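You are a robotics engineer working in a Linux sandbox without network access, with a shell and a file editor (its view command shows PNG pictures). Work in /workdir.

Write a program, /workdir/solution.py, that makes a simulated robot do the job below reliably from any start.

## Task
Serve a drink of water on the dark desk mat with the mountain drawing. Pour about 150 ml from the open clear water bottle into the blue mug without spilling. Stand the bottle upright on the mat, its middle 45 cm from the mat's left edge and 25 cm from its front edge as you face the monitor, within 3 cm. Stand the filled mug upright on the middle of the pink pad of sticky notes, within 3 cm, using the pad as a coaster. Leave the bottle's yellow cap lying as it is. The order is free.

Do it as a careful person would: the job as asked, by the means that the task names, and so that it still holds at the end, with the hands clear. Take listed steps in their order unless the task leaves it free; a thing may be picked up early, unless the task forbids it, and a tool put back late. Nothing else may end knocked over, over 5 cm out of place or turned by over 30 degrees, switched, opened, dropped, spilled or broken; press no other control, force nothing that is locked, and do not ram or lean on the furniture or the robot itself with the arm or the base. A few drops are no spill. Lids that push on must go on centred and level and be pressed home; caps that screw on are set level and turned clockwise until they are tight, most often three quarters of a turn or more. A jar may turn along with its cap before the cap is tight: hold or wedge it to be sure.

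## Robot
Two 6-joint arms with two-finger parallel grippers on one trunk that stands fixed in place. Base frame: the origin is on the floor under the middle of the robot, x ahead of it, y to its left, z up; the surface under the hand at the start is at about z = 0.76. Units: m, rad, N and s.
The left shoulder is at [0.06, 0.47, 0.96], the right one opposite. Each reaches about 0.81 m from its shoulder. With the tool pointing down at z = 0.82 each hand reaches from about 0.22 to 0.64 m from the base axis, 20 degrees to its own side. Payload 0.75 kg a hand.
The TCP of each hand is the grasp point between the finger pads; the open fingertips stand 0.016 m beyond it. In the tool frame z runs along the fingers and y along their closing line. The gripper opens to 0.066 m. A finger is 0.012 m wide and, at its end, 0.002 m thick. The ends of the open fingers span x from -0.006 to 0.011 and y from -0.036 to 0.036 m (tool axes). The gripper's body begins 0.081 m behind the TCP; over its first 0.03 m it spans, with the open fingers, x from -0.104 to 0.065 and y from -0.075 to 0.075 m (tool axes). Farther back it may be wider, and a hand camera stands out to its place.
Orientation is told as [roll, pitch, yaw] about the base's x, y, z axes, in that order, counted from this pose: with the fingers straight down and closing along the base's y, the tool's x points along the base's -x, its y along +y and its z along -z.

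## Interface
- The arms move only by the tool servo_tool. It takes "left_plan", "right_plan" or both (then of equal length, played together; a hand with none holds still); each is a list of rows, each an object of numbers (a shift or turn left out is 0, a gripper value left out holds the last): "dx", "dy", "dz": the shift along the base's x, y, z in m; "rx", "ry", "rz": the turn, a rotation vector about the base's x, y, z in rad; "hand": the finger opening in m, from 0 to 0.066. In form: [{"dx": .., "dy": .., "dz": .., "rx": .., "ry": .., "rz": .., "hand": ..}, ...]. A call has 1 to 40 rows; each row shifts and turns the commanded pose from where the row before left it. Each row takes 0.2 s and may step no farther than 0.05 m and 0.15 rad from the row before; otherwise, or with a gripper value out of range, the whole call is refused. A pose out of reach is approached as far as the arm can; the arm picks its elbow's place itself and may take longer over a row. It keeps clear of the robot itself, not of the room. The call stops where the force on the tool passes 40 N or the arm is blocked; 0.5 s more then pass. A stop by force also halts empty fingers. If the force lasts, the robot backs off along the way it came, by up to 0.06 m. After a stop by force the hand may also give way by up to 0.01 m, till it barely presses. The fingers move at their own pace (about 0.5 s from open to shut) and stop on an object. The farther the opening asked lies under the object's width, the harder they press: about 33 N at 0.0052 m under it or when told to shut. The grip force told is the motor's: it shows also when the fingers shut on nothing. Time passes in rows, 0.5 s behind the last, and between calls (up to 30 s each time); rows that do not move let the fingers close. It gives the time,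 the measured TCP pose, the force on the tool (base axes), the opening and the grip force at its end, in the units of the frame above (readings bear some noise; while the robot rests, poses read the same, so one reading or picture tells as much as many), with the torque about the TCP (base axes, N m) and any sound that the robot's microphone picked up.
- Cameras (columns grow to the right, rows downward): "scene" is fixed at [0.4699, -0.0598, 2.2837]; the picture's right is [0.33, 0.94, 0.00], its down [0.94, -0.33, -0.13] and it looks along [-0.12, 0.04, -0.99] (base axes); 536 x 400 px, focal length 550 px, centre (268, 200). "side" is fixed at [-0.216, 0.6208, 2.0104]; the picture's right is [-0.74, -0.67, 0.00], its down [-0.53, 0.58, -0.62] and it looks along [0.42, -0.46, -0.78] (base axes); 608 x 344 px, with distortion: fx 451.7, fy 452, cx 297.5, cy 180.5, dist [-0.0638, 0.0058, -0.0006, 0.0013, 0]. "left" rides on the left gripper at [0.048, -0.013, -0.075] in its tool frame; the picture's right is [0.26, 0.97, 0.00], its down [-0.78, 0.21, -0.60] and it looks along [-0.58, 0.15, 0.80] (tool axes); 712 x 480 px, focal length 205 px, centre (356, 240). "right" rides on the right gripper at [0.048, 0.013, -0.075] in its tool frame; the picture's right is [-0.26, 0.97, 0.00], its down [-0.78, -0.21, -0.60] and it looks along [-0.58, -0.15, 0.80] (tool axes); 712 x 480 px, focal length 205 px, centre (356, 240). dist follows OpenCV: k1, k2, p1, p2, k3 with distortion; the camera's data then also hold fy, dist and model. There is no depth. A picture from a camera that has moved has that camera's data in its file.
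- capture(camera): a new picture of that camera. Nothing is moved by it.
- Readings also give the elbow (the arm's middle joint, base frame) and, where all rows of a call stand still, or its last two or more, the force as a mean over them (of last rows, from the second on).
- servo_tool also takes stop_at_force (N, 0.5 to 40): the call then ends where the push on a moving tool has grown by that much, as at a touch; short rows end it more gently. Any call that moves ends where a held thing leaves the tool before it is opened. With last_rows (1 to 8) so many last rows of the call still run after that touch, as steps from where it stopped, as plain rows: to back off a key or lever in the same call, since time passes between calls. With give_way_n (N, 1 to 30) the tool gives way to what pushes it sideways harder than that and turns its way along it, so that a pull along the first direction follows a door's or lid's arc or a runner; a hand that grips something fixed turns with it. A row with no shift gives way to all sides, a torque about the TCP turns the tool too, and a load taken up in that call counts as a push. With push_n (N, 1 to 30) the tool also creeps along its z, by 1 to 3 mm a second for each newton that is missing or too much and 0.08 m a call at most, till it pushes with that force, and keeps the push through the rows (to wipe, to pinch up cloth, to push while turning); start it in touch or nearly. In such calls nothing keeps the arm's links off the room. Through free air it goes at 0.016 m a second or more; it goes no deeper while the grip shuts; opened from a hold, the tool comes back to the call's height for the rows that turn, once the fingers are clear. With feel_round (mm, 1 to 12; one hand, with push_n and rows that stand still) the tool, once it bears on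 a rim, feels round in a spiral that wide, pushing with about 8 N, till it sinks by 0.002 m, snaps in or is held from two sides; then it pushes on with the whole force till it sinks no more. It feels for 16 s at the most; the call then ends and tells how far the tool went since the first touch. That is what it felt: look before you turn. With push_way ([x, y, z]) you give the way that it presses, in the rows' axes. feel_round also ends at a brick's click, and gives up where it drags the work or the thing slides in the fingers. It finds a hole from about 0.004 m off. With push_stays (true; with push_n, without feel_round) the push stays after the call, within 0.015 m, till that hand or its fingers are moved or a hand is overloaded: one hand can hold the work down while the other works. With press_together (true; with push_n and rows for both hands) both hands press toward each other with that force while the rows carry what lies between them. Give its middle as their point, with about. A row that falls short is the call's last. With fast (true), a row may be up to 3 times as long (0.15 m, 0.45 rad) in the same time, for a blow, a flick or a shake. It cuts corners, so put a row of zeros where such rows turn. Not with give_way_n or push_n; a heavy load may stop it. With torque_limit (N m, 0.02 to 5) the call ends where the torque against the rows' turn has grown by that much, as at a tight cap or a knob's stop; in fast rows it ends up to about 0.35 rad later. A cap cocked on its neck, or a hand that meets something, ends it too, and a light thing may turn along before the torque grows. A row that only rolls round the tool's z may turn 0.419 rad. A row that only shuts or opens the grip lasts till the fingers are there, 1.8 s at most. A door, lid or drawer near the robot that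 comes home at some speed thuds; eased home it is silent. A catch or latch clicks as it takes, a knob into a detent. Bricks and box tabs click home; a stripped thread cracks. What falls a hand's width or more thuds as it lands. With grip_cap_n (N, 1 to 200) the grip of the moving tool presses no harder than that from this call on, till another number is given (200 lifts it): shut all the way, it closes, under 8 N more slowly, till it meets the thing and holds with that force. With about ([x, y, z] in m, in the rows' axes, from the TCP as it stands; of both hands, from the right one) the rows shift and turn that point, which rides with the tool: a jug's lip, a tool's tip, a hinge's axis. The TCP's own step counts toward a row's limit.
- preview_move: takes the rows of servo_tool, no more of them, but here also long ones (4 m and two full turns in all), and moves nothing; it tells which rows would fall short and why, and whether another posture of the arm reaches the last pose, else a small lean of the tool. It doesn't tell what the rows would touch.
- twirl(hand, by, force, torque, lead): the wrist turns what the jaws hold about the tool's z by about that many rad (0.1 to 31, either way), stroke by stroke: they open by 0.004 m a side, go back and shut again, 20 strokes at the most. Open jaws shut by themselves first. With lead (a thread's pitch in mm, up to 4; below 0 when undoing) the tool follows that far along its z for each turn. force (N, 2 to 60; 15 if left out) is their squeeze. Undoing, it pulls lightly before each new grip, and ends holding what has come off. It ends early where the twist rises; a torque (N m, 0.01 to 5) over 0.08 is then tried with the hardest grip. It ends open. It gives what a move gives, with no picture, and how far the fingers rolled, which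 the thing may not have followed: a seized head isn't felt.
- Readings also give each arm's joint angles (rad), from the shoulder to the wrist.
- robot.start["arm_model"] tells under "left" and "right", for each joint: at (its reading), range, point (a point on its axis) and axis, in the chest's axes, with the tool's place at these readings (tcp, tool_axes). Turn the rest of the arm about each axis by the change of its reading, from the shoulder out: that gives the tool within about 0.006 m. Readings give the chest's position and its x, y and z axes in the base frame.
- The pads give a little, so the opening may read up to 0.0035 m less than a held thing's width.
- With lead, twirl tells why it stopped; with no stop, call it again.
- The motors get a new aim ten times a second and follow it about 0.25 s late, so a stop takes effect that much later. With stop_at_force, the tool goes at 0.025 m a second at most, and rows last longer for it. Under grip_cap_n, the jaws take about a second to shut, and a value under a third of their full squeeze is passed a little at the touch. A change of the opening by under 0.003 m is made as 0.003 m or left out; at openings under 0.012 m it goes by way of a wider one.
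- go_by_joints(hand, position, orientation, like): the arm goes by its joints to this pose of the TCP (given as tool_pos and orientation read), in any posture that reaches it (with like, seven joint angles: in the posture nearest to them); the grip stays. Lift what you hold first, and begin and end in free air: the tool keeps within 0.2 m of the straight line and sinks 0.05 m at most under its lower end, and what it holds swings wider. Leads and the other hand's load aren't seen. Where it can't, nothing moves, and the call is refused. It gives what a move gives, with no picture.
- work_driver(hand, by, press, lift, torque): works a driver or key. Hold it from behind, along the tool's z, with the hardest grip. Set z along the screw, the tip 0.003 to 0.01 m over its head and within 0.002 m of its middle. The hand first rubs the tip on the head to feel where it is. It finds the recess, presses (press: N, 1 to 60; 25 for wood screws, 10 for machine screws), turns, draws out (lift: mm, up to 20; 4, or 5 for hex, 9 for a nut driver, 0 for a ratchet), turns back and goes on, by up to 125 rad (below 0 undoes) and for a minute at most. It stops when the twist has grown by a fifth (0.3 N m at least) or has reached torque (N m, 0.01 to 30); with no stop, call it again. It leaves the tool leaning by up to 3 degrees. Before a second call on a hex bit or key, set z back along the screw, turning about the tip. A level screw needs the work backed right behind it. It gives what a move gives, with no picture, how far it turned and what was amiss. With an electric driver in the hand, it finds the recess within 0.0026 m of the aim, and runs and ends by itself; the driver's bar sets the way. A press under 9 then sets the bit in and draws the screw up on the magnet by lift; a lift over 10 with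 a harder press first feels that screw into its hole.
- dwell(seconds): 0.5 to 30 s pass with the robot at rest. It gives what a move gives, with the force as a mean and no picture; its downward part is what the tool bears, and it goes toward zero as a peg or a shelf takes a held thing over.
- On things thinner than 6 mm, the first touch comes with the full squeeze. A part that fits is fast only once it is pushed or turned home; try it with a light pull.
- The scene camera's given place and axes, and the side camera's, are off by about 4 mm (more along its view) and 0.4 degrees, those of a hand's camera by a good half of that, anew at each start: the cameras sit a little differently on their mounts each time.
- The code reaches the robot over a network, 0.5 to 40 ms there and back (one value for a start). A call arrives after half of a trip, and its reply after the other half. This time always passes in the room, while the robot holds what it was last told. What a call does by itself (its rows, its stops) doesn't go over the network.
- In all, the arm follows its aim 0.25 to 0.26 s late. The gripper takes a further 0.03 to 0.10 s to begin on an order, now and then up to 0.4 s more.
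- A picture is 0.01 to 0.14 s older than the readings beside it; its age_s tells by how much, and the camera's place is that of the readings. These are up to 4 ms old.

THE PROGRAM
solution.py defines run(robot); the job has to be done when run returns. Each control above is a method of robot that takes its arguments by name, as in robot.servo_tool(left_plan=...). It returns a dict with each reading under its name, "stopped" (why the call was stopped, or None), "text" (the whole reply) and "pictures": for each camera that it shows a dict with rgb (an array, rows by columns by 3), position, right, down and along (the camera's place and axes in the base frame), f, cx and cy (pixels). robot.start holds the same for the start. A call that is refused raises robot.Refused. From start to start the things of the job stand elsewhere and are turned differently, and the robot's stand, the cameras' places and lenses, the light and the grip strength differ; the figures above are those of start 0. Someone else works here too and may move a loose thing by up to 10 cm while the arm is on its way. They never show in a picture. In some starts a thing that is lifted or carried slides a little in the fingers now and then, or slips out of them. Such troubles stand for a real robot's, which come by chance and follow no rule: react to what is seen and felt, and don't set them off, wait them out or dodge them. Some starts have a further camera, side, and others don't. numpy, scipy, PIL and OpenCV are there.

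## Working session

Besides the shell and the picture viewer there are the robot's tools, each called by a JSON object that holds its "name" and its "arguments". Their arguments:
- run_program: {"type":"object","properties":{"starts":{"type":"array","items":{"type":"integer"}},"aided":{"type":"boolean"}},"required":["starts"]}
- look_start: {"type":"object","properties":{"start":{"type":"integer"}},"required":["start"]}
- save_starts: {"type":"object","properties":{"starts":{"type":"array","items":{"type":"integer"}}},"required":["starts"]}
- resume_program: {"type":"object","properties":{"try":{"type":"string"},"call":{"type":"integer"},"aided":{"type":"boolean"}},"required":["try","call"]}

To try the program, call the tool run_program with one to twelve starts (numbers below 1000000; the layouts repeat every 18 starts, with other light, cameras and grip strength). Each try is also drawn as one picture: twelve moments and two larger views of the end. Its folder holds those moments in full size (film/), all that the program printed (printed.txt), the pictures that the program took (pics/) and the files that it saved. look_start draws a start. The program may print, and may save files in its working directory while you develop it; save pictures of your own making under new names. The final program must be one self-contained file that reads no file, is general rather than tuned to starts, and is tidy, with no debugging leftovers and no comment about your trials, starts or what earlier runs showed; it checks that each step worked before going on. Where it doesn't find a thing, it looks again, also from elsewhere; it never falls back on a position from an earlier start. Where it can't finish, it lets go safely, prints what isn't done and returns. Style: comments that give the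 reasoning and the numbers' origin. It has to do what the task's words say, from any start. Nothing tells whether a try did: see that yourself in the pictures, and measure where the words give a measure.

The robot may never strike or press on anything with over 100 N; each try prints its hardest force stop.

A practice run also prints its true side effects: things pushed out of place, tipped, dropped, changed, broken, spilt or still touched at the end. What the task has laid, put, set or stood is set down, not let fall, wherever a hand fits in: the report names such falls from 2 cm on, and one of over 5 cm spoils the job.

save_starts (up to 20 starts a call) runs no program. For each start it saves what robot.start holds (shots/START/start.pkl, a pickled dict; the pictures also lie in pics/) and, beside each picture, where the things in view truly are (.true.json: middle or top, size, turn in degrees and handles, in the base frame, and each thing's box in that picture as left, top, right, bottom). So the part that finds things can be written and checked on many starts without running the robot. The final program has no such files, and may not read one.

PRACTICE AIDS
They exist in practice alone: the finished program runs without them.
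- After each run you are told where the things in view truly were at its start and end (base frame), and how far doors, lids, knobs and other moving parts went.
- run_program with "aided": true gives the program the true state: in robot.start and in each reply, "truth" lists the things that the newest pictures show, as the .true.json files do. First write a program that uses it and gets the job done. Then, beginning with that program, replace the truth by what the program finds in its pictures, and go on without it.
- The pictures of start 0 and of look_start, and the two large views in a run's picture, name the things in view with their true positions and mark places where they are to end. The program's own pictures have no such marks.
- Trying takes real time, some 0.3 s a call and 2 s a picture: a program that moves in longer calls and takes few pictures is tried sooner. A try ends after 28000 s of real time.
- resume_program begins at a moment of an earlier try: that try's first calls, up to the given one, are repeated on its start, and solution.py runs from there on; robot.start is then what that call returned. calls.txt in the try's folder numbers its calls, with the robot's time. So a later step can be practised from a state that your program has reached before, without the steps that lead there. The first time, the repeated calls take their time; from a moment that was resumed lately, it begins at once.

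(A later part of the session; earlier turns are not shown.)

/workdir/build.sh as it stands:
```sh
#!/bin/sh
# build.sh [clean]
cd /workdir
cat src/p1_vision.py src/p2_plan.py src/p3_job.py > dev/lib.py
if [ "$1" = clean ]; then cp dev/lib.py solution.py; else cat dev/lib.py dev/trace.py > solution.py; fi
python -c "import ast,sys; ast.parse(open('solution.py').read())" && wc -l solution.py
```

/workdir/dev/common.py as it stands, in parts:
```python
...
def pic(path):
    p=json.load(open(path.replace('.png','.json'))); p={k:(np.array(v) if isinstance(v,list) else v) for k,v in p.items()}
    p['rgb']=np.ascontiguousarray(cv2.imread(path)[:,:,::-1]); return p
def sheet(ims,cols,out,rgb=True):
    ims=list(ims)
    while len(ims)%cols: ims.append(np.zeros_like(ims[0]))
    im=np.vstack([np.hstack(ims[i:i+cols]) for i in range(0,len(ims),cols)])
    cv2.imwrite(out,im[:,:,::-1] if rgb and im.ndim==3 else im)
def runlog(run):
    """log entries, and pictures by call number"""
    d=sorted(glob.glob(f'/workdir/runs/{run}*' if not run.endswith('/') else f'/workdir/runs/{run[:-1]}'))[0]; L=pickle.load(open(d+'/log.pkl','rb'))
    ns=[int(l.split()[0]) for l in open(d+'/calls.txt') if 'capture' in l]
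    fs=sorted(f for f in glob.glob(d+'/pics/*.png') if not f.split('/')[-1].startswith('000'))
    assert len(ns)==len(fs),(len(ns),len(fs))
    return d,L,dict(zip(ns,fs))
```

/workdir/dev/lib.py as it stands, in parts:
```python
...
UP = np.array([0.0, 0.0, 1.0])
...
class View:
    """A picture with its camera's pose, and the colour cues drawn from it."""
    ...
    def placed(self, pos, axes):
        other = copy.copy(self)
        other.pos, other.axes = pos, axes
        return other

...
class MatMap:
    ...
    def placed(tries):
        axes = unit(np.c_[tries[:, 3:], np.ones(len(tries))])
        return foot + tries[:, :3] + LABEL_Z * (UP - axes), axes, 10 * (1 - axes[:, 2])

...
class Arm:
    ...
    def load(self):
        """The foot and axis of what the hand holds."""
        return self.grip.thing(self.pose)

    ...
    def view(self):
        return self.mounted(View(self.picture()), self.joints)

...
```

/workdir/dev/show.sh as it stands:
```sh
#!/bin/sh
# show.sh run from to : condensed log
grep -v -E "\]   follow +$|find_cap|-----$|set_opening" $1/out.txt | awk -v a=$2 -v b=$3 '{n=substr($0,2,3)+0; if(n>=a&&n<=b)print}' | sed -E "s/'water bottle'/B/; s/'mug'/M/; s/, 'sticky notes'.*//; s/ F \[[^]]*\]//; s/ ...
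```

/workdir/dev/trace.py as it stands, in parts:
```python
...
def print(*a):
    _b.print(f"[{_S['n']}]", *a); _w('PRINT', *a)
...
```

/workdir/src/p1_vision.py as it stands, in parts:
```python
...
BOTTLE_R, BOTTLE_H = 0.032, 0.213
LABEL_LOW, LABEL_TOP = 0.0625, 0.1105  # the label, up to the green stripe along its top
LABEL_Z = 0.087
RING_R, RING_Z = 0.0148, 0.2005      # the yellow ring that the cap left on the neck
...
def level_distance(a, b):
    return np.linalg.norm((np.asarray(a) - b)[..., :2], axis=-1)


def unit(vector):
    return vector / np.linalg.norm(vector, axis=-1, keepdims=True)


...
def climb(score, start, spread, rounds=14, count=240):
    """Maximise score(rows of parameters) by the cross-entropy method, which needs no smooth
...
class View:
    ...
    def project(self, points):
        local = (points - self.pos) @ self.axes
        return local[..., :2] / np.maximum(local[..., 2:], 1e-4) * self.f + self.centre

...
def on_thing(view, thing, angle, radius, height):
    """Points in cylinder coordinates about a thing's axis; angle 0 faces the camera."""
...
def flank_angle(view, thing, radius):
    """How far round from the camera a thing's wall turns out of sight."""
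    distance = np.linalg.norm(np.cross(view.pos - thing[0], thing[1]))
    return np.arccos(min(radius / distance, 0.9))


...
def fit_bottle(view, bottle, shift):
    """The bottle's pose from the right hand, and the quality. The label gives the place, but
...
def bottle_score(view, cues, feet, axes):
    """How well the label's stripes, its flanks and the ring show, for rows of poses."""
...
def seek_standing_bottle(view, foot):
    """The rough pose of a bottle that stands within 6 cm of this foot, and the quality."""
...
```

```bash
cd /workdir; ./build.sh; cd dev; cat > x1.py <<'EOF'
"""first sightings of the standing bottle"""
from common import *
import lib, sys, time, re, os
from lib import *
import multiprocessing as mp
cv2.setNumThreads(1)
np.set_printoptions(precision=1,suppress=True,linewidth=200)
def build():
    out=[]
    for d in sorted(glob.glob('/workdir/runs/0[12]*')):
        run=d.split('/')[-1]
        if run[:3] not in ('012','013','014','020','021','022') or not os.path.exists(d+'/log.pkl'): continue
        try: _,L,P=runlog(run+'/')
        except Exception as e: print(run,e); continue
        last=-99;k=0
        for e in L:
            if e['kind']!='fit_bottle': continue
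            # only standing sightings: start axis is UP
            if e['start'][1][2]<0.99999: continue
            k=0 if e['n']-last>6 else k+1; last=e['n']
            out.append(dict(run=run,n=e['n'],k=k,file=P[e['n']],pos=e['pos'],axes=e['axes'],start=e['start'],fit=e['fit'],q=e['q']))
    return out
def view_of(e): return View(pic(e['file'])).placed(e['pos'],e['axes'])
if __name__=='__main__':
    S=build(); pickle.dump(S,open('/tmp/sight_set.pkl','wb')); print(len(S))
    for e in S:
        if e['k']==0: print(e['run'],e['n'],'q%.2f'%e['q'],(e['fit'][0]-e['start'][0]+.09*(e['fit'][1]-UP))*1000,np.degrees(e['fit'][1][:2]))
EOF
python x1.py
```

```text
1986 solution.py
014_start1044 Ran out of input
014_start1045 Ran out of input
014_start1046 Ran out of input
014_start1047 Ran out of input
014_start1048 Ran out of input
014_start1049 Ran out of input
014_start1050 Ran out of input
014_start1051 Ran out of input
457
012_start1028 141 q1.29 [ 2.7  3.2 -2.4] [ 1.4 -0.6]
013_start1028 66 q1.28 [ 4.3  1.4 -2.4] [ 1.7 -0.1]
013_start1033 49 q1.53 [ 0.8 -1.8 -1.7] [1.4 1.7]
013_start1033 96 q1.33 [-3.6  2.3  3. ] [ 0.2 -3. ]
013_start1033 223 q0.60 [-11.4 -22.9  17.8] [0. 0.]
013_start1033 231 q0.60 [-11.4 -24.7  18.7] [0. 0.]
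013_start1033 239 q0.59 [-10.4 -23.   17.8] [0. 0.]
013_start1033 247 q0.61 [-10.8 -23.3  18.1] [ 0. -0.]
013_start1033 255 q0.60 [-11.8 -22.   18.1] [-0. -0.]
013_start1033 263 q0.60 [-10.9 -25.2  19.4] [-0. -0.]
013_start1033 290 q0.58 [ -9.9 -17.2  18.5] [-0. -0.]
013_start1033 298 q0.59 [-12.1 -23.   17.7] [ 0. -0.]
013_start1033 313 q0.58 [-10.6 -21.   18. ] [0. 0.]
013_start1035 55 q1.75 [ 3.1 -6.1  4.9] [-0.2  0.1]
013_start1037 55 q1.39 [10.3  1.5  2.7] [-0.7  0.7]
013_start1037 189 q1.51 [-0.5 -0.6  3.4] [0.1 0.1]
013_start1037 211 q1.39 [-0.3 -1.2 -0.6] [-0.8 -0.7]
020_start1031 48 q1.71 [1.2 3.6 7.8] [-0.2  0.3]
020_start1033 52 q1.49 [ 0.5 -3.4 -2.2] [1.6 1.1]
020_start1047 49 q1.45 [ 0.9  0.8 -0.5] [1.9 0.5]
020_start1052 65 q1.37 [ 0.7 -0.1  0.5] [2.3 1.1]
020_start1052 128 q1.54 [-3.3  0.5 -0.5] [ 1.1 -0.2]
020_start1053 49 q1.42 [ 4.9 -5.9  0.2] [ 0.3 -0.1]
020_start1054 17 q1.41 [-0.4 -1.   1.6] [ 0.8 -1.6]
020_start1055 55 q1.61 [-1.3 -6.8 -3.4] [ 1.2 -0.6]
020_start1055 172 q0.78 [ -5.8  -0.4 -18.3] [17.3 14.5]
020_start1055 185 q1.56 [ 0.3 -2.2 -0.5] [-1.  0.]
020_start1056 52 q1.14 [ 1.3 -2.3  2.6] [-0.9  1.2]
020_start1056 98 q1.33 [-2.  -0.1  4.8] [-0.1  1. ]
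020_start1057 48 q1.04 [-0.5  6.5  6.3] [ 1.5 -2. ]
021_start1052 50 q1.36 [ 0.3 -0.2  0.1] [2.1 1.2]
021_start1055 66 q1.56 [-0.7 -6.1 -3.2] [ 1.1 -0.7]
021_start1055 131 q1.50 [0.2 0.8 1.7] [ 0.8 -0.5]
021_start1058 49 q1.11 [ 23.2 -26.5   6.1] [0.3 2.7]
021_start1058 63 q1.08 [ 23.  -23.8   5.9] [1.9 3.3]
021_start1058 77 q1.07 [ 23.7 -26.4   5.3] [1.9 3.2]
021_start1058 91 q1.06 [ 23.5 -25.3   5.8] [1.9 3. ]
021_start1058 105 q1.07 [ 23.  -24.7   5.2] [2.4 3.4]
021_start1058 119 q1.06 [ 23.8 -25.    5. ] [2.4 3.2]
021_start1058 133 q1.08 [ 22.5 -24.8   5. ] [2.  3.3]
021_start1058 147 q1.07 [ 22.5 -24.5   5.8] [2.  3.3]
021_start1058 161 q1.06 [ 23.1 -24.8   4.8] [1.6 3.3]
021_start1058 175 q1.07 [ 23.2 -26.7   5. ] [1.9 3.3]
021_start1058 189 q1.05 [ 23.8 -25.7   5.5] [2.6 3.4]
021_start1058 203 q1.08 [ 23.2 -24.4   5.1] [2.  3.1]
021_start1058 217 q1.07 [ 23.8 -24.6   4.5] [2.3 3.3]
021_start1058 231 q1.08 [ 22.5 -24.5   5.4] [2.  3.3]
021_start1058 245 q1.07 [ 23.2 -24.9   4.8] [2.2 3.4]
021_start1059 51 q1.29 [-3.  -8.6  4. ] [0.6 1.9]
021_start1059 113 q1.30 [-1.4  0.6  4.1] [0.7 0.1]
021_start1059 159 q1.29 [-1.6 -0.6  3.3] [1.1 0.4]
021_start1060 17 q1.36 [0.8 2.2 3.7] [ 1.1 -1.4]
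021_start1060 82 q1.38 [-2.4 -0.1 -0.8] [-0.   0.3]
021_start1061 49 q1.43 [ 2.7 -2.3 -2.6] [0.9 0.6]
021_start1062 49 q1.45 [-6.2 -9.2  2.6] [-1.3  0.6]
021_start1062 110 q1.40 [0.6 3.2 1.7] [0.2 0.2]
021_start1063 50 q1.34 [3.2 6.5 7.6] [ 0.7 -0.5]
022_start1058 50 q1.12 [ 3.6 -9.   1. ] [2.1 1.6]
022_start1058 112 q1.27 [ 1.9 -1.9  2.6] [0.6 0.2]
022_start1058 175 q1.09 [ 3.7 -2.2  3.1] [ 0.8 -0.8]
022_start1059 51 q1.27 [-1.1 -4.6  3.1] [0.8 0.4]
022_start1059 108 q1.25 [-1.8 -1.5  4.8] [0.7 0.2]
022_start1059 156 q1.23 [ 1.6 -1.4  4.4] [1.2 0.3]
022_start1060 17 q1.27 [0.8 8.5 9.7] [ 0.6 -0.9]
022_start1060 81 q1.43 [  7.6 -15.6   2.1] [0.7 3.7]
022_start1064 45 q0.82 [14.2 30.7 24.4] [-0.  0.]
022_start1064 59 q0.81 [14.8 30.8 22.5] [ 0. -0.]
022_start1064 73 q0.80 [11.9 29.8 24.1] [-0. -0.]
022_start1064 87 q0.82 [13.2 30.3 23. ] [0. 0.]
022_start1064 101 q0.80 [13.7 30.  22.3] [-0.  0.]
022_start1064 115 q0.82 [15.7 29.9 22.8] [0. 0.]
022_start1064 129 q1.26 [ 25.8 -41.7   3.2] [2.  0.5]
022_start1064 145 q1.35 [9.8 9.7 5.1] [ 0.4 -0.7]
022_start1064 161 q1.31 [-6.9  1.5  0.5] [1.4 0.9]
022_start1064 177 q1.26 [-2.2 -0.4 -0.7] [1.  0.5]
022_start1064 193 q1.07 [3.7 7.5 2.9] [-5.4 -6.4]
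022_start1064 260 q1.35 [  5.7 -17.9  -0.4] [-0.3  1.1]
022_start1064 398 q0.84 [-26.1 -29.1  24.3] [-0.  0.]
022_start1064 406 q1.00 [12.5  5.3 14.7] [-0.1 -2.9]
022_start1065 48 q1.15 [ 12.2 -25.9   1. ] [ 2.9 -1.4]
022_start1065 109 q1.28 [ -2.9 -12.3   0.5] [2.3 0.7]
022_start1065 158 q0.92 [27.9 -4.3 17.7] [ 0. -0.]
022_start1065 172 q0.93 [-30.5 -38.   -9.8] [ 4.8 -3.3]
022_start1065 186 q0.91 [-31.4 -39.1  -9.2] [ 4.4 -3.7]
022_start1065 200 q0.79 [-82.  -21.3  41.6] [0. 0.]
022_start1065 214 q0.78 [-45.8 -76.9  36. ] [ 0. -0.]
022_start1065 228 q0.94 [-31.1 -37.3  -9. ] [ 4.7 -3.3]
022_start1065 244 q0.77 [-13.4 -66.6  -2.9] [-0.  0.]
022_start1065 258 q0.78 [-16.9 -69.   -1.6] [0. 0.]
022_start1065 272 q0.78 [-14.8 -65.7  -2.1] [0. 0.]
022_start1065 286 q0.77 [-13.2 -67.1  -2.4] [0. 0.]
022_start1065 300 q0.78 [-14.4 -64.9  -3.1] [-0.  0.]
022_start1065 314 q0.78 [-17.6 -69.   -3.5] [-0.  0.]
022_start1065 328 q0.79 [-16.8 -68.1  -2.1] [0. 0.]
022_start1066 47 q1.44 [ 17.1 -17.3   2.5] [ 0.9 -1.5]
022_start1066 101 q1.19 [ 5.3 21.9 19.8] [ 0.3 -2. ]
022_start1066 115 q1.21 [ 4.7 22.3 20.5] [-0.4 -3.4]
022_start1067 50 q0.89 [37.1 30.2  9.8] [-0.  0.]
022_start1067 64 q1.49 [ 15.  -36.6   0.3] [1.5 0.8]
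022_start1067 78 q1.49 [ 15.1 -37.4  -0.6] [1.8 1. ]
022_start1067 94 q1.52 [11.4  3.6  5.7] [-0.2 -0. ]
022_start1067 159 q1.69 [-11.3 -11.5  -4.1] [1.3 0.2]
022_start1067 205 q1.68 [-10.  -10.1  -3.6] [ 0.6 -0.8]
022_start1067 279 q1.17 [37.3 -1.7 15.7] [-0.7  2.4]
022_start1067 295 q1.25 [-10.2  24.5   0.6] [ 0.3 -2. ]
022_start1067 311 q1.46 [  1.4 -10.5  -2. ] [-2.2 -3.1]
022_start1068 53 q1.80 [-27.9  20.1   0.5] [-0.1  0.4]
022_start1068 67 q1.89 [-28.   20.4  -0. ] [0.1 0.8]
```

```bash
cd /workdir/dev; cat > x2.py <<'EOF'
from x1 import *
def job(e):
    rng=np.random.default_rng(e['n'])
    v=view_of(e); good=e['q']>1.2
    start=e['start'][0] if e['run'][:3] in('022',) or e['q']<1.12 else e['fit'][0]+rng.uniform(-1,1,3)*[.04,.04,.012]
    t=time.process_time(); b,q0=seek_standing_bottle(v,start); t1=time.process_time()-t
    b2,q=fit_bottle(v,b,0.004)
    lab=lambda b:b[0]+LABEL_Z*b[1]
    return q0,q,(lab(b)-lab(b2))*1000,(lab(b2)-lab(e['fit']))*1000,(lab(b2)-lab(e['start']))*1000,np.degrees(b2[1][:2]),t1,b2
if __name__=='__main__':
    S=pickle.load(open('/tmp/sight_set.pkl','rb')); k=int(sys.argv[1])
    S=[e for e in S if e['k']==k and not(e['run']=='021_start1058' and e['n']>70) and not (e['run']=='022_start1065' and e['n']>250) and not(e['run']=='013_start1033' and e['n']>240) and not(e['run']=='022_start1064' and 60<e['n']<120)]
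    with mp.Pool(2) as P: R=P.map(job,S)
    for e,r in zip(S,R): print(e['run'][1:3],e['run'][-4:],e['n'],'old q%.2f | seek %.2f fit %.2f'%(e['q'],r[0],r[1]),'s-f',r[2],'f-old',r[3],'f-start',r[4],r[5])
    print('t',np.mean([r[6] for r in R]))
    pickle.dump((S,R),open(f'/tmp/sight_res{k}.pkl','wb'))
EOF
time python x2.py 0
```

```text
12 1028 141 old q1.29 | seek 3.39 fit 1.29 s-f [0.1 1.3 0.1] f-old [ 0.4  0.2 -0.4] f-start [ 3.   3.4 -2.8] [ 2.  -0.1]
13 1028 66 old q1.28 | seek 3.37 fit 1.28 s-f [0.1 0.9 0.2] f-old [ 0.1 -0.  -0.1] f-start [ 4.3  1.4 -2.5] [2.1 0.1]
13 1033 49 old q1.53 | seek 4.07 fit 1.52 s-f [-0.   0.5 -0.3] f-old [ 0.5  0.2 -0.5] f-start [ 1.1 -1.7 -2.2] [2.5 2.2]
13 1033 96 old q1.33 | seek 3.50 fit 1.40 s-f [-0.2  0.2 -0.2] f-old [ 1.   1.4 -1.2] f-start [-2.6  3.9  1.8] [ 1.7 -0.8]
13 1033 223 old q0.60 | seek 1.18 fit 0.56 s-f [2.9 1.7 1.3] f-old [20.3 44.8  3.4] f-start [ 8.8 21.9 21.1] [0.3 1.9]
13 1033 231 old q0.60 | seek 1.18 fit 0.55 s-f [3.3 2.4 1.9] f-old [20.6 45.9  2.5] f-start [ 9.2 21.2 21.1] [0.7 3.8]
13 1033 239 old q0.59 | seek 1.17 fit 0.54 s-f [3.5 4.2 1.8] f-old [19.7 43.   2.7] f-start [ 9.3 20.  20.5] [1.1 3.2]
13 1035 55 old q1.75 | seek 3.44 fit 1.75 s-f [0.2 0.2 0.2] f-old [-0. -0.  0.] f-start [ 3.1 -6.2  4.9] [-0.3  0.1]
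13 1037 55 old q1.39 | seek 3.53 fit 1.39 s-f [-0.2 -1.1 -0.1] f-old [-0.  0.  0.] f-start [10.4  1.4  2.7] [-0.7  0.7]
13 1037 189 old q1.51 | seek 3.63 fit 1.50 s-f [-0.   0.3 -0. ] f-old [ 0.2  0.3 -0.3] f-start [-0.3 -0.4  3.1] [0.6 0.6]
13 1037 211 old q1.39 | seek 2.89 fit 1.39 s-f [0.2 0.3 0.4] f-old [-0. -0. -0.] f-start [-0.2 -1.4 -0.6] [-0.9 -0.7]
20 1031 48 old q1.71 | seek 4.30 fit 1.71 s-f [ 0.3 -0.2 -0. ] f-old [ 0.   0.  -0.1] f-start [1.2 3.6 7.7] [0.1 0.4]
20 1033 52 old q1.49 | seek 4.01 fit 1.48 s-f [ 0.2  0.3 -0.2] f-old [ 0.2  0.1 -0.3] f-start [ 0.6 -3.4 -2.6] [2.4 1.5]
20 1047 49 old q1.45 | seek 3.93 fit 1.44 s-f [-0.2  0.4 -0.1] f-old [ 0.3 -0.4 -0.4] f-start [ 1.1  0.4 -0.9] [2.7 0.6]
20 1052 65 old q1.37 | seek 3.30 fit 1.38 s-f [0.2 0.3 0.2] f-old [ 0.2 -0.2 -0.4] f-start [ 0.8 -0.4  0.1] [2.9 0.5]
20 1052 128 old q1.54 | seek 4.09 fit 1.51 s-f [-0.5  0.3 -0. ] f-old [ 0.3 -0.2 -0.5] f-start [-3.   0.4 -1. ] [ 2.2 -0.2]
20 1053 49 old q1.42 | seek 3.05 fit 1.46 s-f [ 0.3  0.3 -0.1] f-old [ 0.   0.5 -0.6] f-start [ 4.9 -5.4 -0.3] [0.6 1.1]
20 1054 17 old q1.41 | seek 3.83 fit 1.40 s-f [ 0.3 -0.4 -0.2] f-old [ 0.2  0.  -0.3] f-start [-0.2 -0.9  1.4] [ 1.5 -1.8]
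20 1055 55 old q1.61 | seek 4.05 fit 1.64 s-f [ 0.1 -0.4  0.1] f-old [ 0.2  0.8 -0.6] f-start [-1.1 -6.  -4. ] [1.5 0.5]
20 1055 172 old q0.78 | seek 3.77 fit 0.70 s-f [-1.1 -0.5  4.6] f-old [-0.4 -0.3  3.4] f-start [ -7.1  -1.5 -14.7] [12.9 11. ]
20 1055 185 old q1.56 | seek 3.81 fit 1.58 s-f [-1.   0.1  0.1] f-old [ 1.   0.9 -0.9] f-start [ 1.3 -1.4 -1.4] [0.2 1.3]
20 1056 52 old q1.14 | seek 2.18 fit 1.16 s-f [ 1.4  3.7 -0.5] f-old [ 0.2  0.7 -0.4] f-start [ 1.5 -1.7  2.2] [-0.8  2. ]
20 1056 98 old q1.33 | seek 3.02 fit 1.33 s-f [-0.2  2.2 -0.4] f-old [-0.  -0.1  0.1] f-start [-2.  -0.3  5. ] [-0.1  0.7]
20 1057 48 old q1.04 | seek 2.75 fit 1.08 s-f [-0.5 -0.3  0.2] f-old [ 0.3  1.3 -1.2] f-start [-0.4  7.9  5.1] [1.7 0.2]
21 1052 50 old q1.36 | seek 3.37 fit 1.38 s-f [0.  0.4 0.1] f-old [ 0.2 -0.1 -0.4] f-start [ 0.4 -0.3 -0.3] [2.7 0.3]
21 1055 66 old q1.56 | seek 3.84 fit 1.58 s-f [-0.  -0.1 -0. ] f-old [ 0.1  0.3 -0.4] f-start [-0.7 -5.7 -3.6] [1.3 0.1]
21 1055 131 old q1.50 | seek 3.98 fit 1.50 s-f [-0.2 -1.3  0. ] f-old [ 0.2  0.2 -0.2] f-start [0.3 1.  1.5] [1.1 0. ]
21 1058 49 old q1.11 | seek 3.18 fit 1.12 s-f [-0.7 -0.6  0. ] f-old [ 0.2  0.1 -0.3] f-start [ 23.4 -26.5   5.8] [1.1 2.8]
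21 1058 63 old q1.08 | seek 3.12 fit 1.09 s-f [-1.4 -0.6 -0.2] f-old [-0.1 -0.   0.1] f-start [ 22.7 -24.    6. ] [1.6 3.1]
21 1059 51 old q1.29 | seek 3.49 fit 1.27 s-f [-0.9  0.2 -0.1] f-old [ 0.8 -0.2 -0.7] f-start [-2.2 -8.9  3.3] [2.1 1.5]
21 1059 113 old q1.30 | seek 3.60 fit 1.29 s-f [0.2 0.2 0. ] f-old [ 0.4 -0.1 -0.4] f-start [-1.   0.6  3.6] [ 1.5 -0.1]
21 1059 159 old q1.29 | seek 3.56 fit 1.28 s-f [-0.3  0.1 -0.1] f-old [ 0.3 -0.  -0.2] f-start [-1.3 -0.6  3.1] [1.5 0.3]
21 1060 17 old q1.36 | seek 3.88 fit 1.40 s-f [-0.6 -2.1 -0.1] f-old [ 0.3  0.3 -0.7] f-start [1.1 2.6 3.1] [ 2.2 -0.1]
21 1060 82 old q1.38 | seek 3.68 fit 1.39 s-f [-0.4 -0.5  0.1] f-old [ 0.2  0.2 -0.3] f-start [-2.2  0.1 -1.1] [0.3 1. ]
21 1061 49 old q1.43 | seek 3.27 fit 1.43 s-f [-0.  -0.1  0.1] f-old [ 0.   0.3 -0.5] f-start [ 2.7 -2.  -3.1] [1.3 1.6]
21 1062 49 old q1.45 | seek 3.93 fit 1.47 s-f [-0.  -0.6  0. ] f-old [ 0.5  0.4 -0.6] f-start [-5.6 -8.9  2. ] [-0.2  1.6]
21 1062 110 old q1.40 | seek 3.24 fit 1.41 s-f [ 0.3 -0.5  0.1] f-old [ 0.1 -0.1 -0. ] f-start [0.7 3.1 1.6] [0.3 0.2]
21 1063 50 old q1.34 | seek 3.66 fit 1.33 s-f [-0.8 -0.9  0.2] f-old [ 0.1  0.1 -0.2] f-start [3.3 6.6 7.3] [ 1.  -0.1]
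22 1058 50 old q1.12 | seek 3.12 fit 1.09 s-f [-0.3 -0.1  0.1] f-old [ 1.5  0.9 -0.2] f-start [ 5.1 -8.3  0.7] [1.4 1.1]
22 1058 112 old q1.27 | seek 3.42 fit 1.26 s-f [-0.3 -0.2  0. ] f-old [ 0.3  0.1 -0.3] f-start [ 2.2 -1.8  2.3] [1.2 0.4]
22 1058 175 old q1.09 | seek 3.06 fit 1.09 s-f [-1.  -1.   0.1] f-old [ 0.1  0.1 -0.1] f-start [ 3.8 -2.1  3. ] [ 1.  -0.7]
22 1059 51 old q1.27 | seek 3.45 fit 1.26 s-f [-0.6  0.2 -0.1] f-old [ 0.4 -0.1 -0.5] f-start [-0.8 -4.7  2.6] [2.  0.1]
22 1059 108 old q1.25 | seek 3.34 fit 1.24 s-f [-0.9  0.1 -0.1] f-old [ 0.3  0.  -0.4] f-start [-1.5 -1.5  4.4] [1.5 0.1]
22 1059 156 old q1.23 | seek 3.36 fit 1.23 s-f [ 0.9  0.2 -0. ] f-old [0. 0. 0.] f-start [ 1.5 -1.4  4.4] [1.1 0.3]
22 1060 17 old q1.27 | seek 2.92 fit 1.30 s-f [0.1 0.2 0.1] f-old [-0.   0.1 -0.4] f-start [0.8 8.7 9.2] [0.9 0.3]
22 1060 81 old q1.43 | seek 3.79 fit 1.42 s-f [-0.3 -0.1 -0.1] f-old [ 0.7 -0.2 -0.6] f-start [  8.3 -16.    1.5] [2.  3.4]
22 1064 45 old q0.82 | seek 3.33 fit 1.32 s-f [-0.2  0.1  0. ] f-old [ 13.5 -71.2 -22.1] f-start [ 27.6 -40.5   2.2] [ 1.4 -0.3]
22 1064 59 old q0.81 | seek 3.22 fit 1.26 s-f [ 2.2  1.7 -0.2] f-old [ 10.1 -73.2 -19.7] f-start [ 24.9 -42.4   2.7] [2.7 0.8]
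22 1064 129 old q1.26 | seek 3.14 fit 1.24 s-f [0.1 0.  0.1] f-old [ 1.9  1.9 -0.3] f-start [ 27.5 -39.8   2.9] [ 1.4 -0.4]
22 1064 145 old q1.35 | seek 3.69 fit 1.36 s-f [0.1 1.  0.1] f-old [-0.2 -0.2  0.2] f-start [9.5 9.5 5.3] [ 0.2 -1.1]
22 1064 161 old q1.31 | seek 3.13 fit 1.29 s-f [1.6 2.6 0.2] f-old [ 3.2  3.1 -0.9] f-start [-3.8  4.6 -0.4] [ 0.9 -0.2]
22 1064 177 old q1.26 | seek 3.07 fit 1.26 s-f [ 0.4  0.9 -0.2] f-old [ 5.9  6.3 -0.7] f-start [ 3.7  5.9 -1.4] [-2.3 -2.9]
22 1064 193 old q1.07 | seek 3.25 fit 1.30 s-f [0.1 0.5 0. ] f-old [ 2.6  2.7 -2.4] f-start [ 6.6 10.5  0.5] [-2.3 -3.6]
22 1064 260 old q1.35 | seek 3.65 fit 1.34 s-f [-1.5 -0.9 -0. ] f-old [ 0.8  0.4 -1.1] f-start [  6.5 -17.5  -1.6] [1.9 2.1]
22 1064 398 old q0.84 | seek 2.86 fit 1.03 s-f [-0.7 -1.7 -0.2] f-old [ 38.9  35.1 -10. ] f-start [12.8  6.  14.3] [-0.  -2.2]
22 1064 406 old q1.00 | seek 2.87 fit 1.01 s-f [-0.3 -1.1  0.1] f-old [ 0.2  0.3 -0.3] f-start [12.8  5.8 14.4] [ 0.5 -2.4]
22 1065 48 old q1.15 | seek 3.15 fit 1.15 s-f [ 1.2 -0.2 -0. ] f-old [ 0.3 -0.  -0.4] f-start [ 12.3 -25.8   0.6] [ 3.8 -1.6]
22 1065 109 old q1.28 | seek 3.37 fit 1.27 s-f [0.7 0.8 0.1] f-old [ 0.3 -0.1 -0.1] f-start [ -2.7 -12.5   0.4] [2.6 0.8]
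22 1065 158 old q0.92 | seek 2.52 fit 0.92 s-f [ 0.2  1.  -0.2] f-old [0.2 0.2 0.1] f-start [28.1 -4.1 17.8] [-0.2 -0.2]
22 1065 172 old q0.93 | seek 2.54 fit 0.92 s-f [-0.   0.3 -0.5] f-old [58.4 34.4 28. ] f-start [27.6 -3.5 18.2] [-0.3 -0.2]
22 1065 186 old q0.91 | seek 2.47 fit 0.89 s-f [-1.4 -1.1 -0.2] f-old [61.2 36.5 27.6] f-start [29.6 -2.4 18.4] [-0.5 -0.8]
22 1065 200 old q0.79 | seek 2.59 fit 0.93 s-f [-0.6 -0.1 -0.2] f-old [110.9  18.6 -23.7] f-start [28.9 -2.7 17.8] [-1.  -0.8]
22 1065 214 old q0.78 | seek 2.51 fit 0.90 s-f [-1.  -0.1 -0.3] f-old [ 75.1  72.5 -17.4] f-start [29.4 -4.4 18.6] [-0.8 -0.6]
22 1065 228 old q0.94 | seek 2.53 fit 0.92 s-f [ 0.2  0.3 -0.2] f-old [59.8 34.9 27.5] f-start [28.4 -2.2 18.5] [-0.2 -0.2]
22 1065 244 old q0.77 | seek 2.07 fit 0.76 s-f [-3.8 -2.8 -0.8] f-old [82.  83.2 31.8] f-start [68.6 16.6 28.9] [-4.1  6.3]
22 1066 47 old q1.44 | seek 3.31 fit 1.50 s-f [ 0.1 -0.1  0. ] f-old [ 0.3  0.8 -1. ] f-start [ 17.4 -16.4   1.5] [1.5 0.4]
22 1066 101 old q1.19 | seek 2.68 fit 1.19 s-f [ 0.2 -0.7 -0. ] f-old [ 0.1 -0.7  0.7] f-start [ 5.5 21.3 20.6] [ 0.8 -3.6]
22 1066 115 old q1.21 | seek 2.62 fit 1.21 s-f [ 0.3 -1.   0. ] f-old [-0. -0.  0.] f-start [ 4.7 22.4 20.5] [-0.5 -3.5]
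22 1067 50 old q0.89 | seek 3.86 fit 1.44 s-f [ 0.4 -0.1 -0.1] f-old [-21.5 -67.4  -9.3] f-start [ 15.6 -37.1   0.5] [2.2 1.1]
22 1067 64 old q1.49 | seek 3.95 fit 1.48 s-f [-0.9  0.3 -0.2] f-old [ 0.6 -0.  -0.5] f-start [ 15.5 -36.7  -0.2] [2.5 0.8]
22 1067 78 old q1.49 | seek 3.86 fit 1.47 s-f [-0.3  0.1 -0.1] f-old [ 0.3 -0.  -0.4] f-start [ 15.3 -37.5  -1. ] [2.6 1. ]
22 1067 94 old q1.52 | seek 3.99 fit 1.52 s-f [-0.  -0.  -0.1] f-old [ 0.  -0.   0.1] f-start [11.4  3.6  5.7] [-0.3 -0.1]
22 1067 159 old q1.69 | seek 4.33 fit 1.67 s-f [-0.2  0.2 -0.1] f-old [ 0.9 -0.  -0.9] f-start [-10.5 -11.6  -5. ] [ 3. -0.]
22 1067 205 old q1.68 | seek 4.40 fit 1.68 s-f [-0.4  0.2 -0.2] f-old [ 1.  -0.2 -0.8] f-start [ -9.1 -10.2  -4.4] [ 2.3 -1.2]
22 1067 279 old q1.17 | seek 3.16 fit 1.25 s-f [-1.  -0.7  0.1] f-old [-1.1 -1.1  1. ] f-start [36.3 -2.9 16.7] [-2.4  0.7]
22 1067 295 old q1.25 | seek 3.19 fit 1.30 s-f [-0.5 -0.3  0.5] f-old [-1.  -1.7  1. ] f-start [-11.2  23.    1.6] [-0.4 -3.2]
22 1067 311 old q1.46 | seek 3.44 fit 1.49 s-f [-0.2  0.  -0. ] f-old [ 0.7  0.7 -0.8] f-start [ 2.2 -9.6 -2.8] [-1.1 -1.9]
22 1068 53 old q1.80 | seek 4.45 fit 1.79 s-f [-0.1 -0.2  0. ] f-old [ 0.4  0.2 -0.5] f-start [-27.5  20.3  -0. ] [0.8 1.3]
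22 1068 67 old q1.89 | seek 4.53 fit 1.88 s-f [0.2 0.2 0. ] f-old [ 0.2  0.2 -0.4] f-start [-27.8  20.6  -0.4] [0.8 1.3]
t 1.8692103145443033
real	2m9.922s
user	4m11.241s
sys	0m0.754s
```

```bash
cd /workdir/dev; cat > x3.py <<'EOF'
from x1 import *
S,R=pickle.load(open('/tmp/sight_res0.pkl','rb'))
ims=[]
for e,r in zip(S,R):
    if (e['run'],e['n']) in (('020_start1055',172),('013_start1033',223),('022_start1065',244),('022_start1065',158)):
        v=view_of(e); im=np.clip(v.rgb,0,255).astype(np.uint8).copy()
        b,q=seek_standing_bottle(v,e['start'][0])
        for bb,c in ((b,(255,0,0)),(r[-1],(255,255,0))):
            for rad,h in ((BOTTLE_R,LABEL_LOW),(BOTTLE_R,LABEL_TOP),(RING_R,RING_Z),(BOTTLE_R,0)):
                for p in v.project(on_thing(v,bb,np.linspace(-3.14,3.14,40),rad,h)): cv2.circle(im,tuple(int(round(x)) for x in p),1,c,-1)
        print(e['run'],e['n'],q,np.degrees(b[1][:2]))
        ims.append(im)
sheet(ims,2,'/workdir/v/x3.png')
EOF
python x3.py
```

```text
013_start1033 223 1.1766765902123384 [0.3 1.9]
020_start1055 172 3.7690700812105513 [1.7 1.2]
022_start1065 158 2.5240206668629344 [-0.3 -0.9]
022_start1065 244 2.0728780380829206 [-2.7  6.5]
```

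View /workdir/v/x3.png

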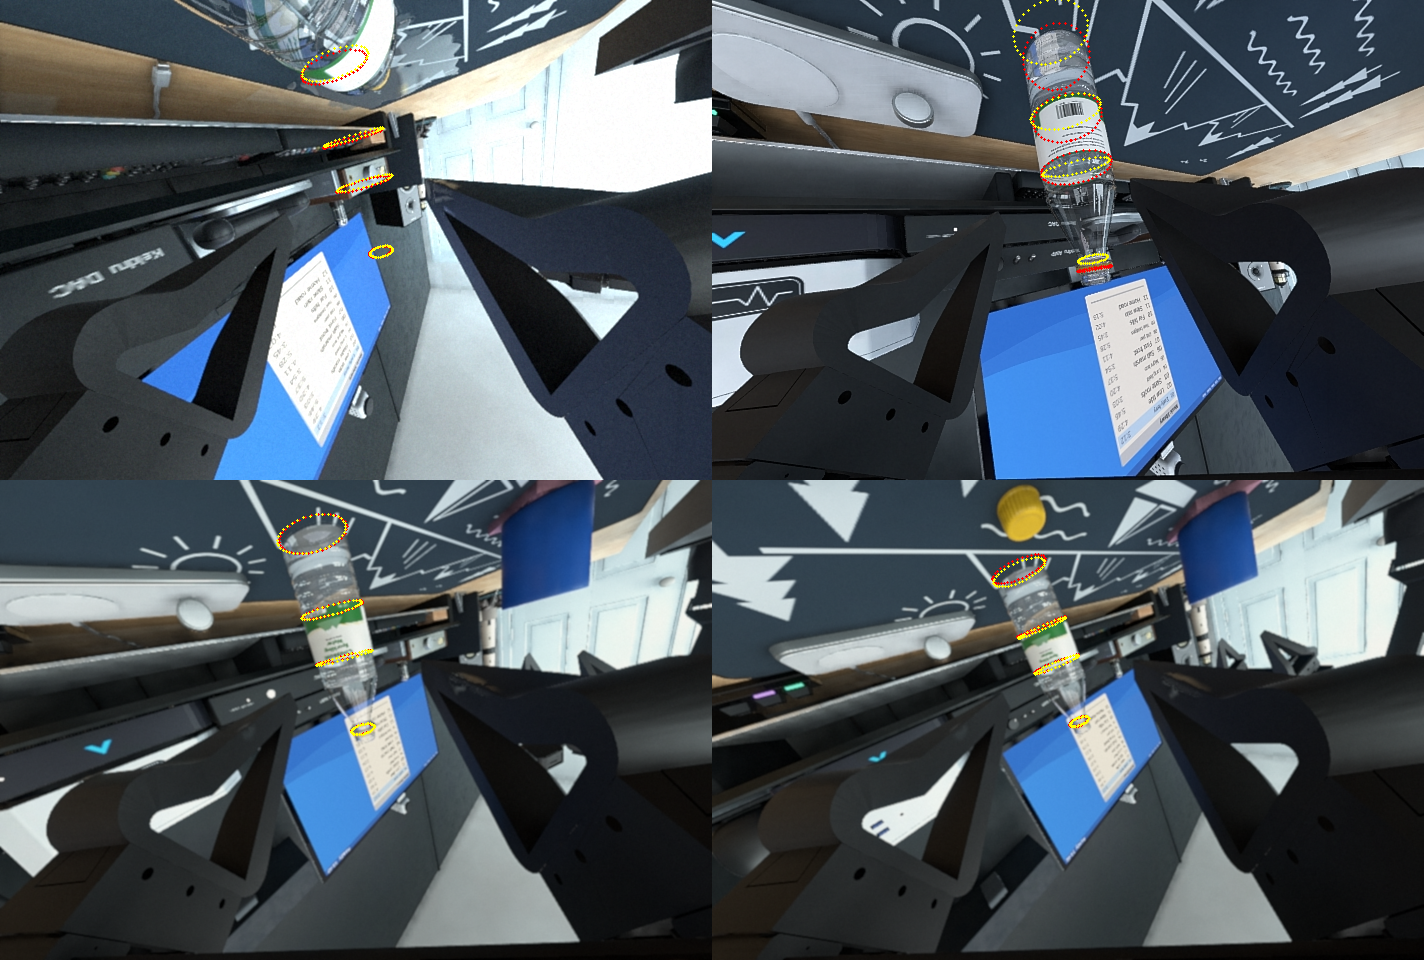

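```bash
cd /workdir/dev; cat > x4.py <<'EOF'
from x1 import *
def seek(view, foot, reach, N, K=12):
    def placed(tries):
        axes = unit(np.c_[tries[:, 3:], np.ones(len(tries))])
        return foot + tries[:, :3] + LABEL_Z * (UP - axes), axes, 10 * (1 - axes[:, 2])
    span = np.array([reach, reach, min(reach,0.025), 0.05, 0.05])
    cues = cv2.merge([view.green, view.red, view.yellow]); cues[[0, -1]] = cues[:, [0, -1]] = 0
    def score(tries):
        feet, axes, costs = placed(tries)
        return bottle_score(view, cues, feet, axes) - costs
    tries = np.random.default_rng(0).uniform(-span, span, (N, 5))
    scores = np.concatenate([score(batch) for batch in np.split(tries, N//1000)])
    best, quality = max((climb(score, start, (0.003, 0.003, 0.002, 0.03, 0.03), 16, 300) for start in (np.zeros(5), *tries[np.argsort(-scores)[:K]])), key=itemgetter(1))
    (f,), (a,), _ = placed(best[None])
    return (f,a),quality
def job(e):
    v=view_of(e); t=time.process_time(); b,q=seek(v,e['start'][0],0.02,10000,4); t=time.process_time()-t
    lab=lambda b:b[0]+LABEL_Z*b[1]
    f=unit((lab(b)-v.pos)*[1,1,0]); M=np.array([f,np.cross(UP,f),UP])
    return q,M@(lab(b)-lab(e['fit']))*1000,np.degrees(M@(b[1]-e['fit'][1]))[:2],level_distance(lab(b),v.pos)*1000,t,np.degrees(M@b[1])[:2],np.degrees(M@e['fit'][1])[:2]
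if __name__=='__main__':
    S=pickle.load(open('/tmp/sight_set.pkl','rb'))
    S=[e for e in S if e['k']>0 and e['run'][:3] in('020','021','013')]
    with mp.Pool(2) as P: R=P.map(job,S)
    pickle.dump((S,R),open('/tmp/sight_near.pkl','wb'))
    for k in range(1,10):
        I=[i for i,e in enumerate(S) if e['k']==k]
        if not I: continue
        A=np.array([np.r_[R[i][0],R[i][1],R[i][2],R[i][3],R[i][4],R[i][5],R[i][6]] for i in I])
        print(k,len(I),'q %.2f..%.2f'%(A[:,0].min(),A[:,0].max()),'dist %.0f'%A[:,6].mean(),'mean',np.round(np.median(A[:,1:6],0),2).tolist(),'sd',np.round(A[:,1:6].std(0),2).tolist(),'t %.1f'%A[:,7].mean(),'lean new/old rms',np.round(np.sqrt((A[:,8:]**2).mean(0)),2).tolist())
    for e,r in zip(S,R):
        if abs(r[1][1])>0.8 or abs(r[1][0])>2.5 or np.abs(r[2]).max()>2: print(e['run'],e['n'],e['k'],'q %.2f/%.2f'%(r[0],e['q']),r[1],r[2],'new',r[5],'old',r[6])
EOF
time python x4.py
```

```text
1 31 q 2.65..4.65 dist 152 mean [0.13, -0.12, 0.06, -0.0, 0.1] sd [0.77, 0.2, 0.15, 0.37, 0.24] t 0.4 lean new/old rms [0.96, 0.65, 1.01, 0.53]
2 31 q 2.02..4.55 dist 126 mean [0.21, -0.05, 0.1, -0.06, 0.08] sd [0.68, 0.21, 4.49, 2.61, 0.27] t 0.5 lean new/old rms [1.0, 0.33, 1.78, 0.41]
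3 30 q 2.61..4.36 dist 114 mean [0.2, 0.02, 0.1, -0.06, 0.07] sd [0.41, 0.21, 0.13, 0.14, 0.17] t 0.5 lean new/old rms [0.29, 0.21, 0.25, 0.14]
4 30 q 2.69..4.15 dist 105 mean [0.17, -0.07, 0.09, -0.09, 0.09] sd [0.45, 0.13, 0.13, 0.15, 0.12] t 0.5 lean new/old rms [0.25, 0.21, 0.18, 0.15]
5 30 q 2.86..4.06 dist 95 mean [0.19, -0.05, 0.11, -0.09, 0.05] sd [0.27, 0.11, 0.12, 0.11, 0.13] t 0.5 lean new/old rms [0.35, 0.29, 0.25, 0.25]
6 30 q 2.87..3.87 dist 84 mean [0.27, -0.0, 0.16, -0.12, 0.05] sd [0.35, 0.29, 0.19, 0.21, 0.22] t 0.5 lean new/old rms [0.47, 0.27, 0.32, 0.25]
7 12 q 3.06..3.80 dist 81 mean [0.12, 0.03, 0.09, -0.1, 0.03] sd [0.11, 0.11, 0.11, 0.22, 0.11] t 0.5 lean new/old rms [0.58, 0.19, 0.36, 0.18]
8 1 q 3.02..3.02 dist 77 mean [0.03, 0.15, -0.03, -0.08, 0.26] sd [0.0, 0.0, 0.0, 0.0, 0.0] t 0.5 lean new/old rms [0.49, 0.25, 0.41, 0.01]
013_start1037 211 2 q 2.02/0.68 [-2.5  0.5 25.5] [14.7 -1.1] new [5.  0.9] old [-9.6  2. ]
020_start1053 61 6 q 3.34/1.71 [ 0.3 -1.5 -0.1] [-0.3  1. ] new [-0.3  0.2] old [-0.  -0.8]
020_start1056 100 1 q 2.80/1.53 [2.8 0.  0.2] [-1.4 -0.3] new [-1.2 -0.9] old [ 0.2 -0.6]
real	0m47.798s
user	1m32.495s
sys	0m0.981s
```

```bash
cd /workdir/dev; cat > x5.py <<'EOF'
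from x4 import *
S,R=pickle.load(open('/tmp/sight_near.pkl','rb'))
ims=[]
for e,r in zip(S,R):
    if (e['run'],e['n'],e['k']) in (('020_start1053',61,6),('013_start1037',211,2),('020_start1056',100,1)):
        v=view_of(e); im=cv2.resize(np.clip(v.rgb,0,255).astype(np.uint8),None,fx=2,fy=2,interpolation=cv2.INTER_CUBIC)
        b,q=seek(v,e['start'][0],0.02,10000,4)
        for bb,c in ((b,(255,0,0)),(e['fit'],(255,255,0))):
            fl=flank_angle(v,bb,BOTTLE_R)
            P=[on_thing(v,bb,np.linspace(-fl,fl,30),rad,h) for rad,h in ((BOTTLE_R,LABEL_LOW),(BOTTLE_R,LABEL_TOP))]+[on_thing(v,bb,np.linspace(-3.1,3.1,30),RING_R,RING_Z),on_thing(v,bb,[[-fl],[fl]],BOTTLE_R,np.linspace(0,.14,30))]
            for p in v.project(np.vstack(P)): cv2.circle(im,tuple(int(round(2*x+.5)) for x in p),1,c,-1)
        print(e['run'],e['n'],q,e['file'])
        ims.append(im[:900,380:1040])
sheet(ims,3,'/workdir/v/x3.png')
EOF
python x5.py; grep -n "fit_bottle" ../runs/013_start1037/out.txt | tail -12; ./show.sh ../runs/020_start1053 55 68
```

```text
013_start1037 211 2.0214883679151807 /workdir/runs/013_start1037/pics/231_right.png
020_start1053 61 3.336272218541322 /workdir/runs/020_start1053/pics/068_right.png
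020_start1056 100 2.8030666978373366 /workdir/runs/020_start1056/pics/113_right.png
758:[197  229.1]   fit_bottle foot [ 436.8 -221.   762.9] dlabel [-0.2  2.2 -0.1] lean [ 0.4 -0.4] q 1.64 (1.8s)
762:[199  231.8]   fit_bottle foot [ 439.  -216.6  762. ] dlabel [ 1.7  4.6 -0.9] lean [ 0.  -0.3] q 1.70 (1.9s)
766:[201  234.7]   fit_bottle foot [ 438.8 -215.8  761.9] dlabel [ 0.3  1.2 -0.1] lean [ 0.4 -0.1] q 1.69 (1.9s)
772:[204  239.3]   fit_bottle foot [ 440.4 -214.2  790.6] dlabel [ 2.4 -0.6  1. ] lean [ 0.9 -1.3] q 1.55 (1.8s)
773:[204  239.3]   fit_bottle foot [ 440.4 -214.3  790.6] dlabel [ 2.5 -0.6 13.9] lean [ 0.9 -1.2] q 1.54 (1.8s)
774:[204  239.3]   fit_bottle foot [ 440.4 -214.2  790.6] dlabel [ 2.6 -0.6 29. ] lean [ 0.9 -1.3] q 1.55 (1.9s)
798:[208  248.7]   fit_bottle foot [462.7 -83.5 788. ] dlabel [-0.  -0.   0.1] lean [ 1.  -0.4] q 1.39 (2.0s)
799:[208  248.7]   fit_bottle foot [462.7 -83.5 788.1] dlabel [ 0.2 -0.2 13.1] lean [ 1.  -0.4] q 1.39 (2.0s)
800:[208  248.7]   fit_bottle foot [473.8 -67.6 762.3] dlabel [7.2 8.2 2. ] lean [-1.8 -5.1] q 0.72 (1.9s)
814:[211  257.3]   fit_bottle foot [471.7  37.4 786.8] dlabel [-0.2 -1.4 -0.6] lean [-0.8 -0.7] q 1.39 (1.9s)
815:[211  257.3]   fit_bottle foot [471.7  37.4 786.8] dlabel [-0.3 -1.4 12.4] lean [-0.8 -0.7] q 1.39 (1.9s)
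816:[211  257.3]   fit_bottle foot [479.   53.6 759.8] dlabel [ 1.2  2.2 -0.9] lean [-4.5 -8.8] q 0.68 (2.0s)
[ 55 67.9] truth {B: ([409, -174, 870], 0), M: ([309, 34, 811], 0)
[ 55 67.9] fit_bottle foot [ 407.5 -170.2 762.9] dlabel [-0.4 -0.2 -0.1] lean [ 0.1 -0.2] q 1.74 (1.3s)
[ 55 67.9] correct right offs [ 0.7 -0.9 -1. 0.4 2. 1.7] q [ 13.6 47.5 115.6 -74. -69.1 20.3] 
[ 56 70.2] move right to [ 406.2 -186.2 853. ] err(tool) [ 0.5 -0.3 0.9] rot [ 0.2 0.3 -0.1] w 0.0660 sl [ 2. 16. 7. 5. 5. 5.] 
[ 57 70.2] truth {B: ([409, -174, 870], 0), M: ([309, 34, 811], 0)
[ 57 70.2] fit_bottle foot [ 407.8 -169.8 762.8] dlabel [-0.1 0.3 -0.2] lean [ 0.1 -0.1] q 1.84 (1.4s)
[ 58 72.6] move right to [ 407.9 -175.1 852.8] err(tool) [ 0. 0.4 -0.7] rot [ 0.1 0.3 -0.1] w 0.0660 sl [ 2. 16. 7. 5. 5. 5.] 
[ 59 72.6] truth {B: ([409, -174, 870], 0), M: ([309, 34, 811], 0)
[ 59 72.6] fit_bottle foot [ 407.5 -169.4 763. ] dlabel [-0.5 0.2 0.2] lean [-0. -0.2] q 1.84 (1.4s)
[ 60 75] move right to [ 409. -164.9 853. ] err(tool) [-0.1 0.3 -0.2] rot [-0.2 -0.3 0.2] w 0.0660 sl [ 2. 16. 7. 5. 5. 5.] 
[ 61 75] truth {B: ([409, -174, 870], 0), M: ([309, 34, 811], 0)
[ 61 75] fit_bottle foot [ 404.5 -169.4 762.9] dlabel [-1.7 -0.1 -0.1] lean [ 0.8 -0.3] q 1.71 (1.4s)
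[ 62 77.8] take right width 0.0567 foot(tool) [89.1 3.5 16.8] 
[ 63 79.2] follow load [ 401.3 -170.2 786. ] tilt 1.5 
[ 63 79.2] move right to [ 409.5 -163.9 883.4] err(tool) [6.8 2.3 1.9] rot [-0.8 0.8 0.4] w 0.0567 sl [ 2. 16. 7. 5. 5. 5.] 
[ 64 79.2] truth {B: ([407, -173, 892], 2), M: ([309, 34, 811], 0)
[ 64 79.2] fit_held_bottle q 1.70 foot [87.8 0.1 18.6] axis [-55.4 0.3 -14.5] (1.8s)
[ 64 79.2] check_load bottle height 89.7 axis(tool) [-55.4 0.3 -14.5] loose False foot [ 405. -168.7 786.8] tilt 1.0 (1.8s)
[ 65 79.2] truth {B: ([407, -173, 892], 2), M: ([309, 34, 811], 0)
[ 65 79.2] find_pad [ 246.8 -189.8 763. ] q 0.84 
[ 65 79.2] find_mug [306. 19.7 763. ] q 0.91 
[ 65 79.2] fit_rim [306.5 20.4 763. ] q 0.88 
[ 66 79.2] truth {B: ([407, -173, 892], 2), M: ([309, 34, 811], 0)
[ 66 79.2] locate span 3 [ 0.6 -4.7 -0.3] [-0.5 -0.6 -0.2] (0.5s)
[ 66 79.2] correct left offs [ 1.4 0.9 0.9 -3.4 -0.1 1. ] q [-64.9 69.1 94.2 13.4 35.6 -19.1] 
[ 66 79.2] find_mug [306.5 20.5 763. ] q 1.07 
[ 66 79.2] fit_rim [307. 19.3 763. ] q 0.82 
[ 66 79.2] fit_rim [306.9 19.2 763. ] q 0.84 
[ 66 79.2] plan_route room [69.7 57.9] min 57.9 len 125.0 
[ 66 79.2] INJECT before
```

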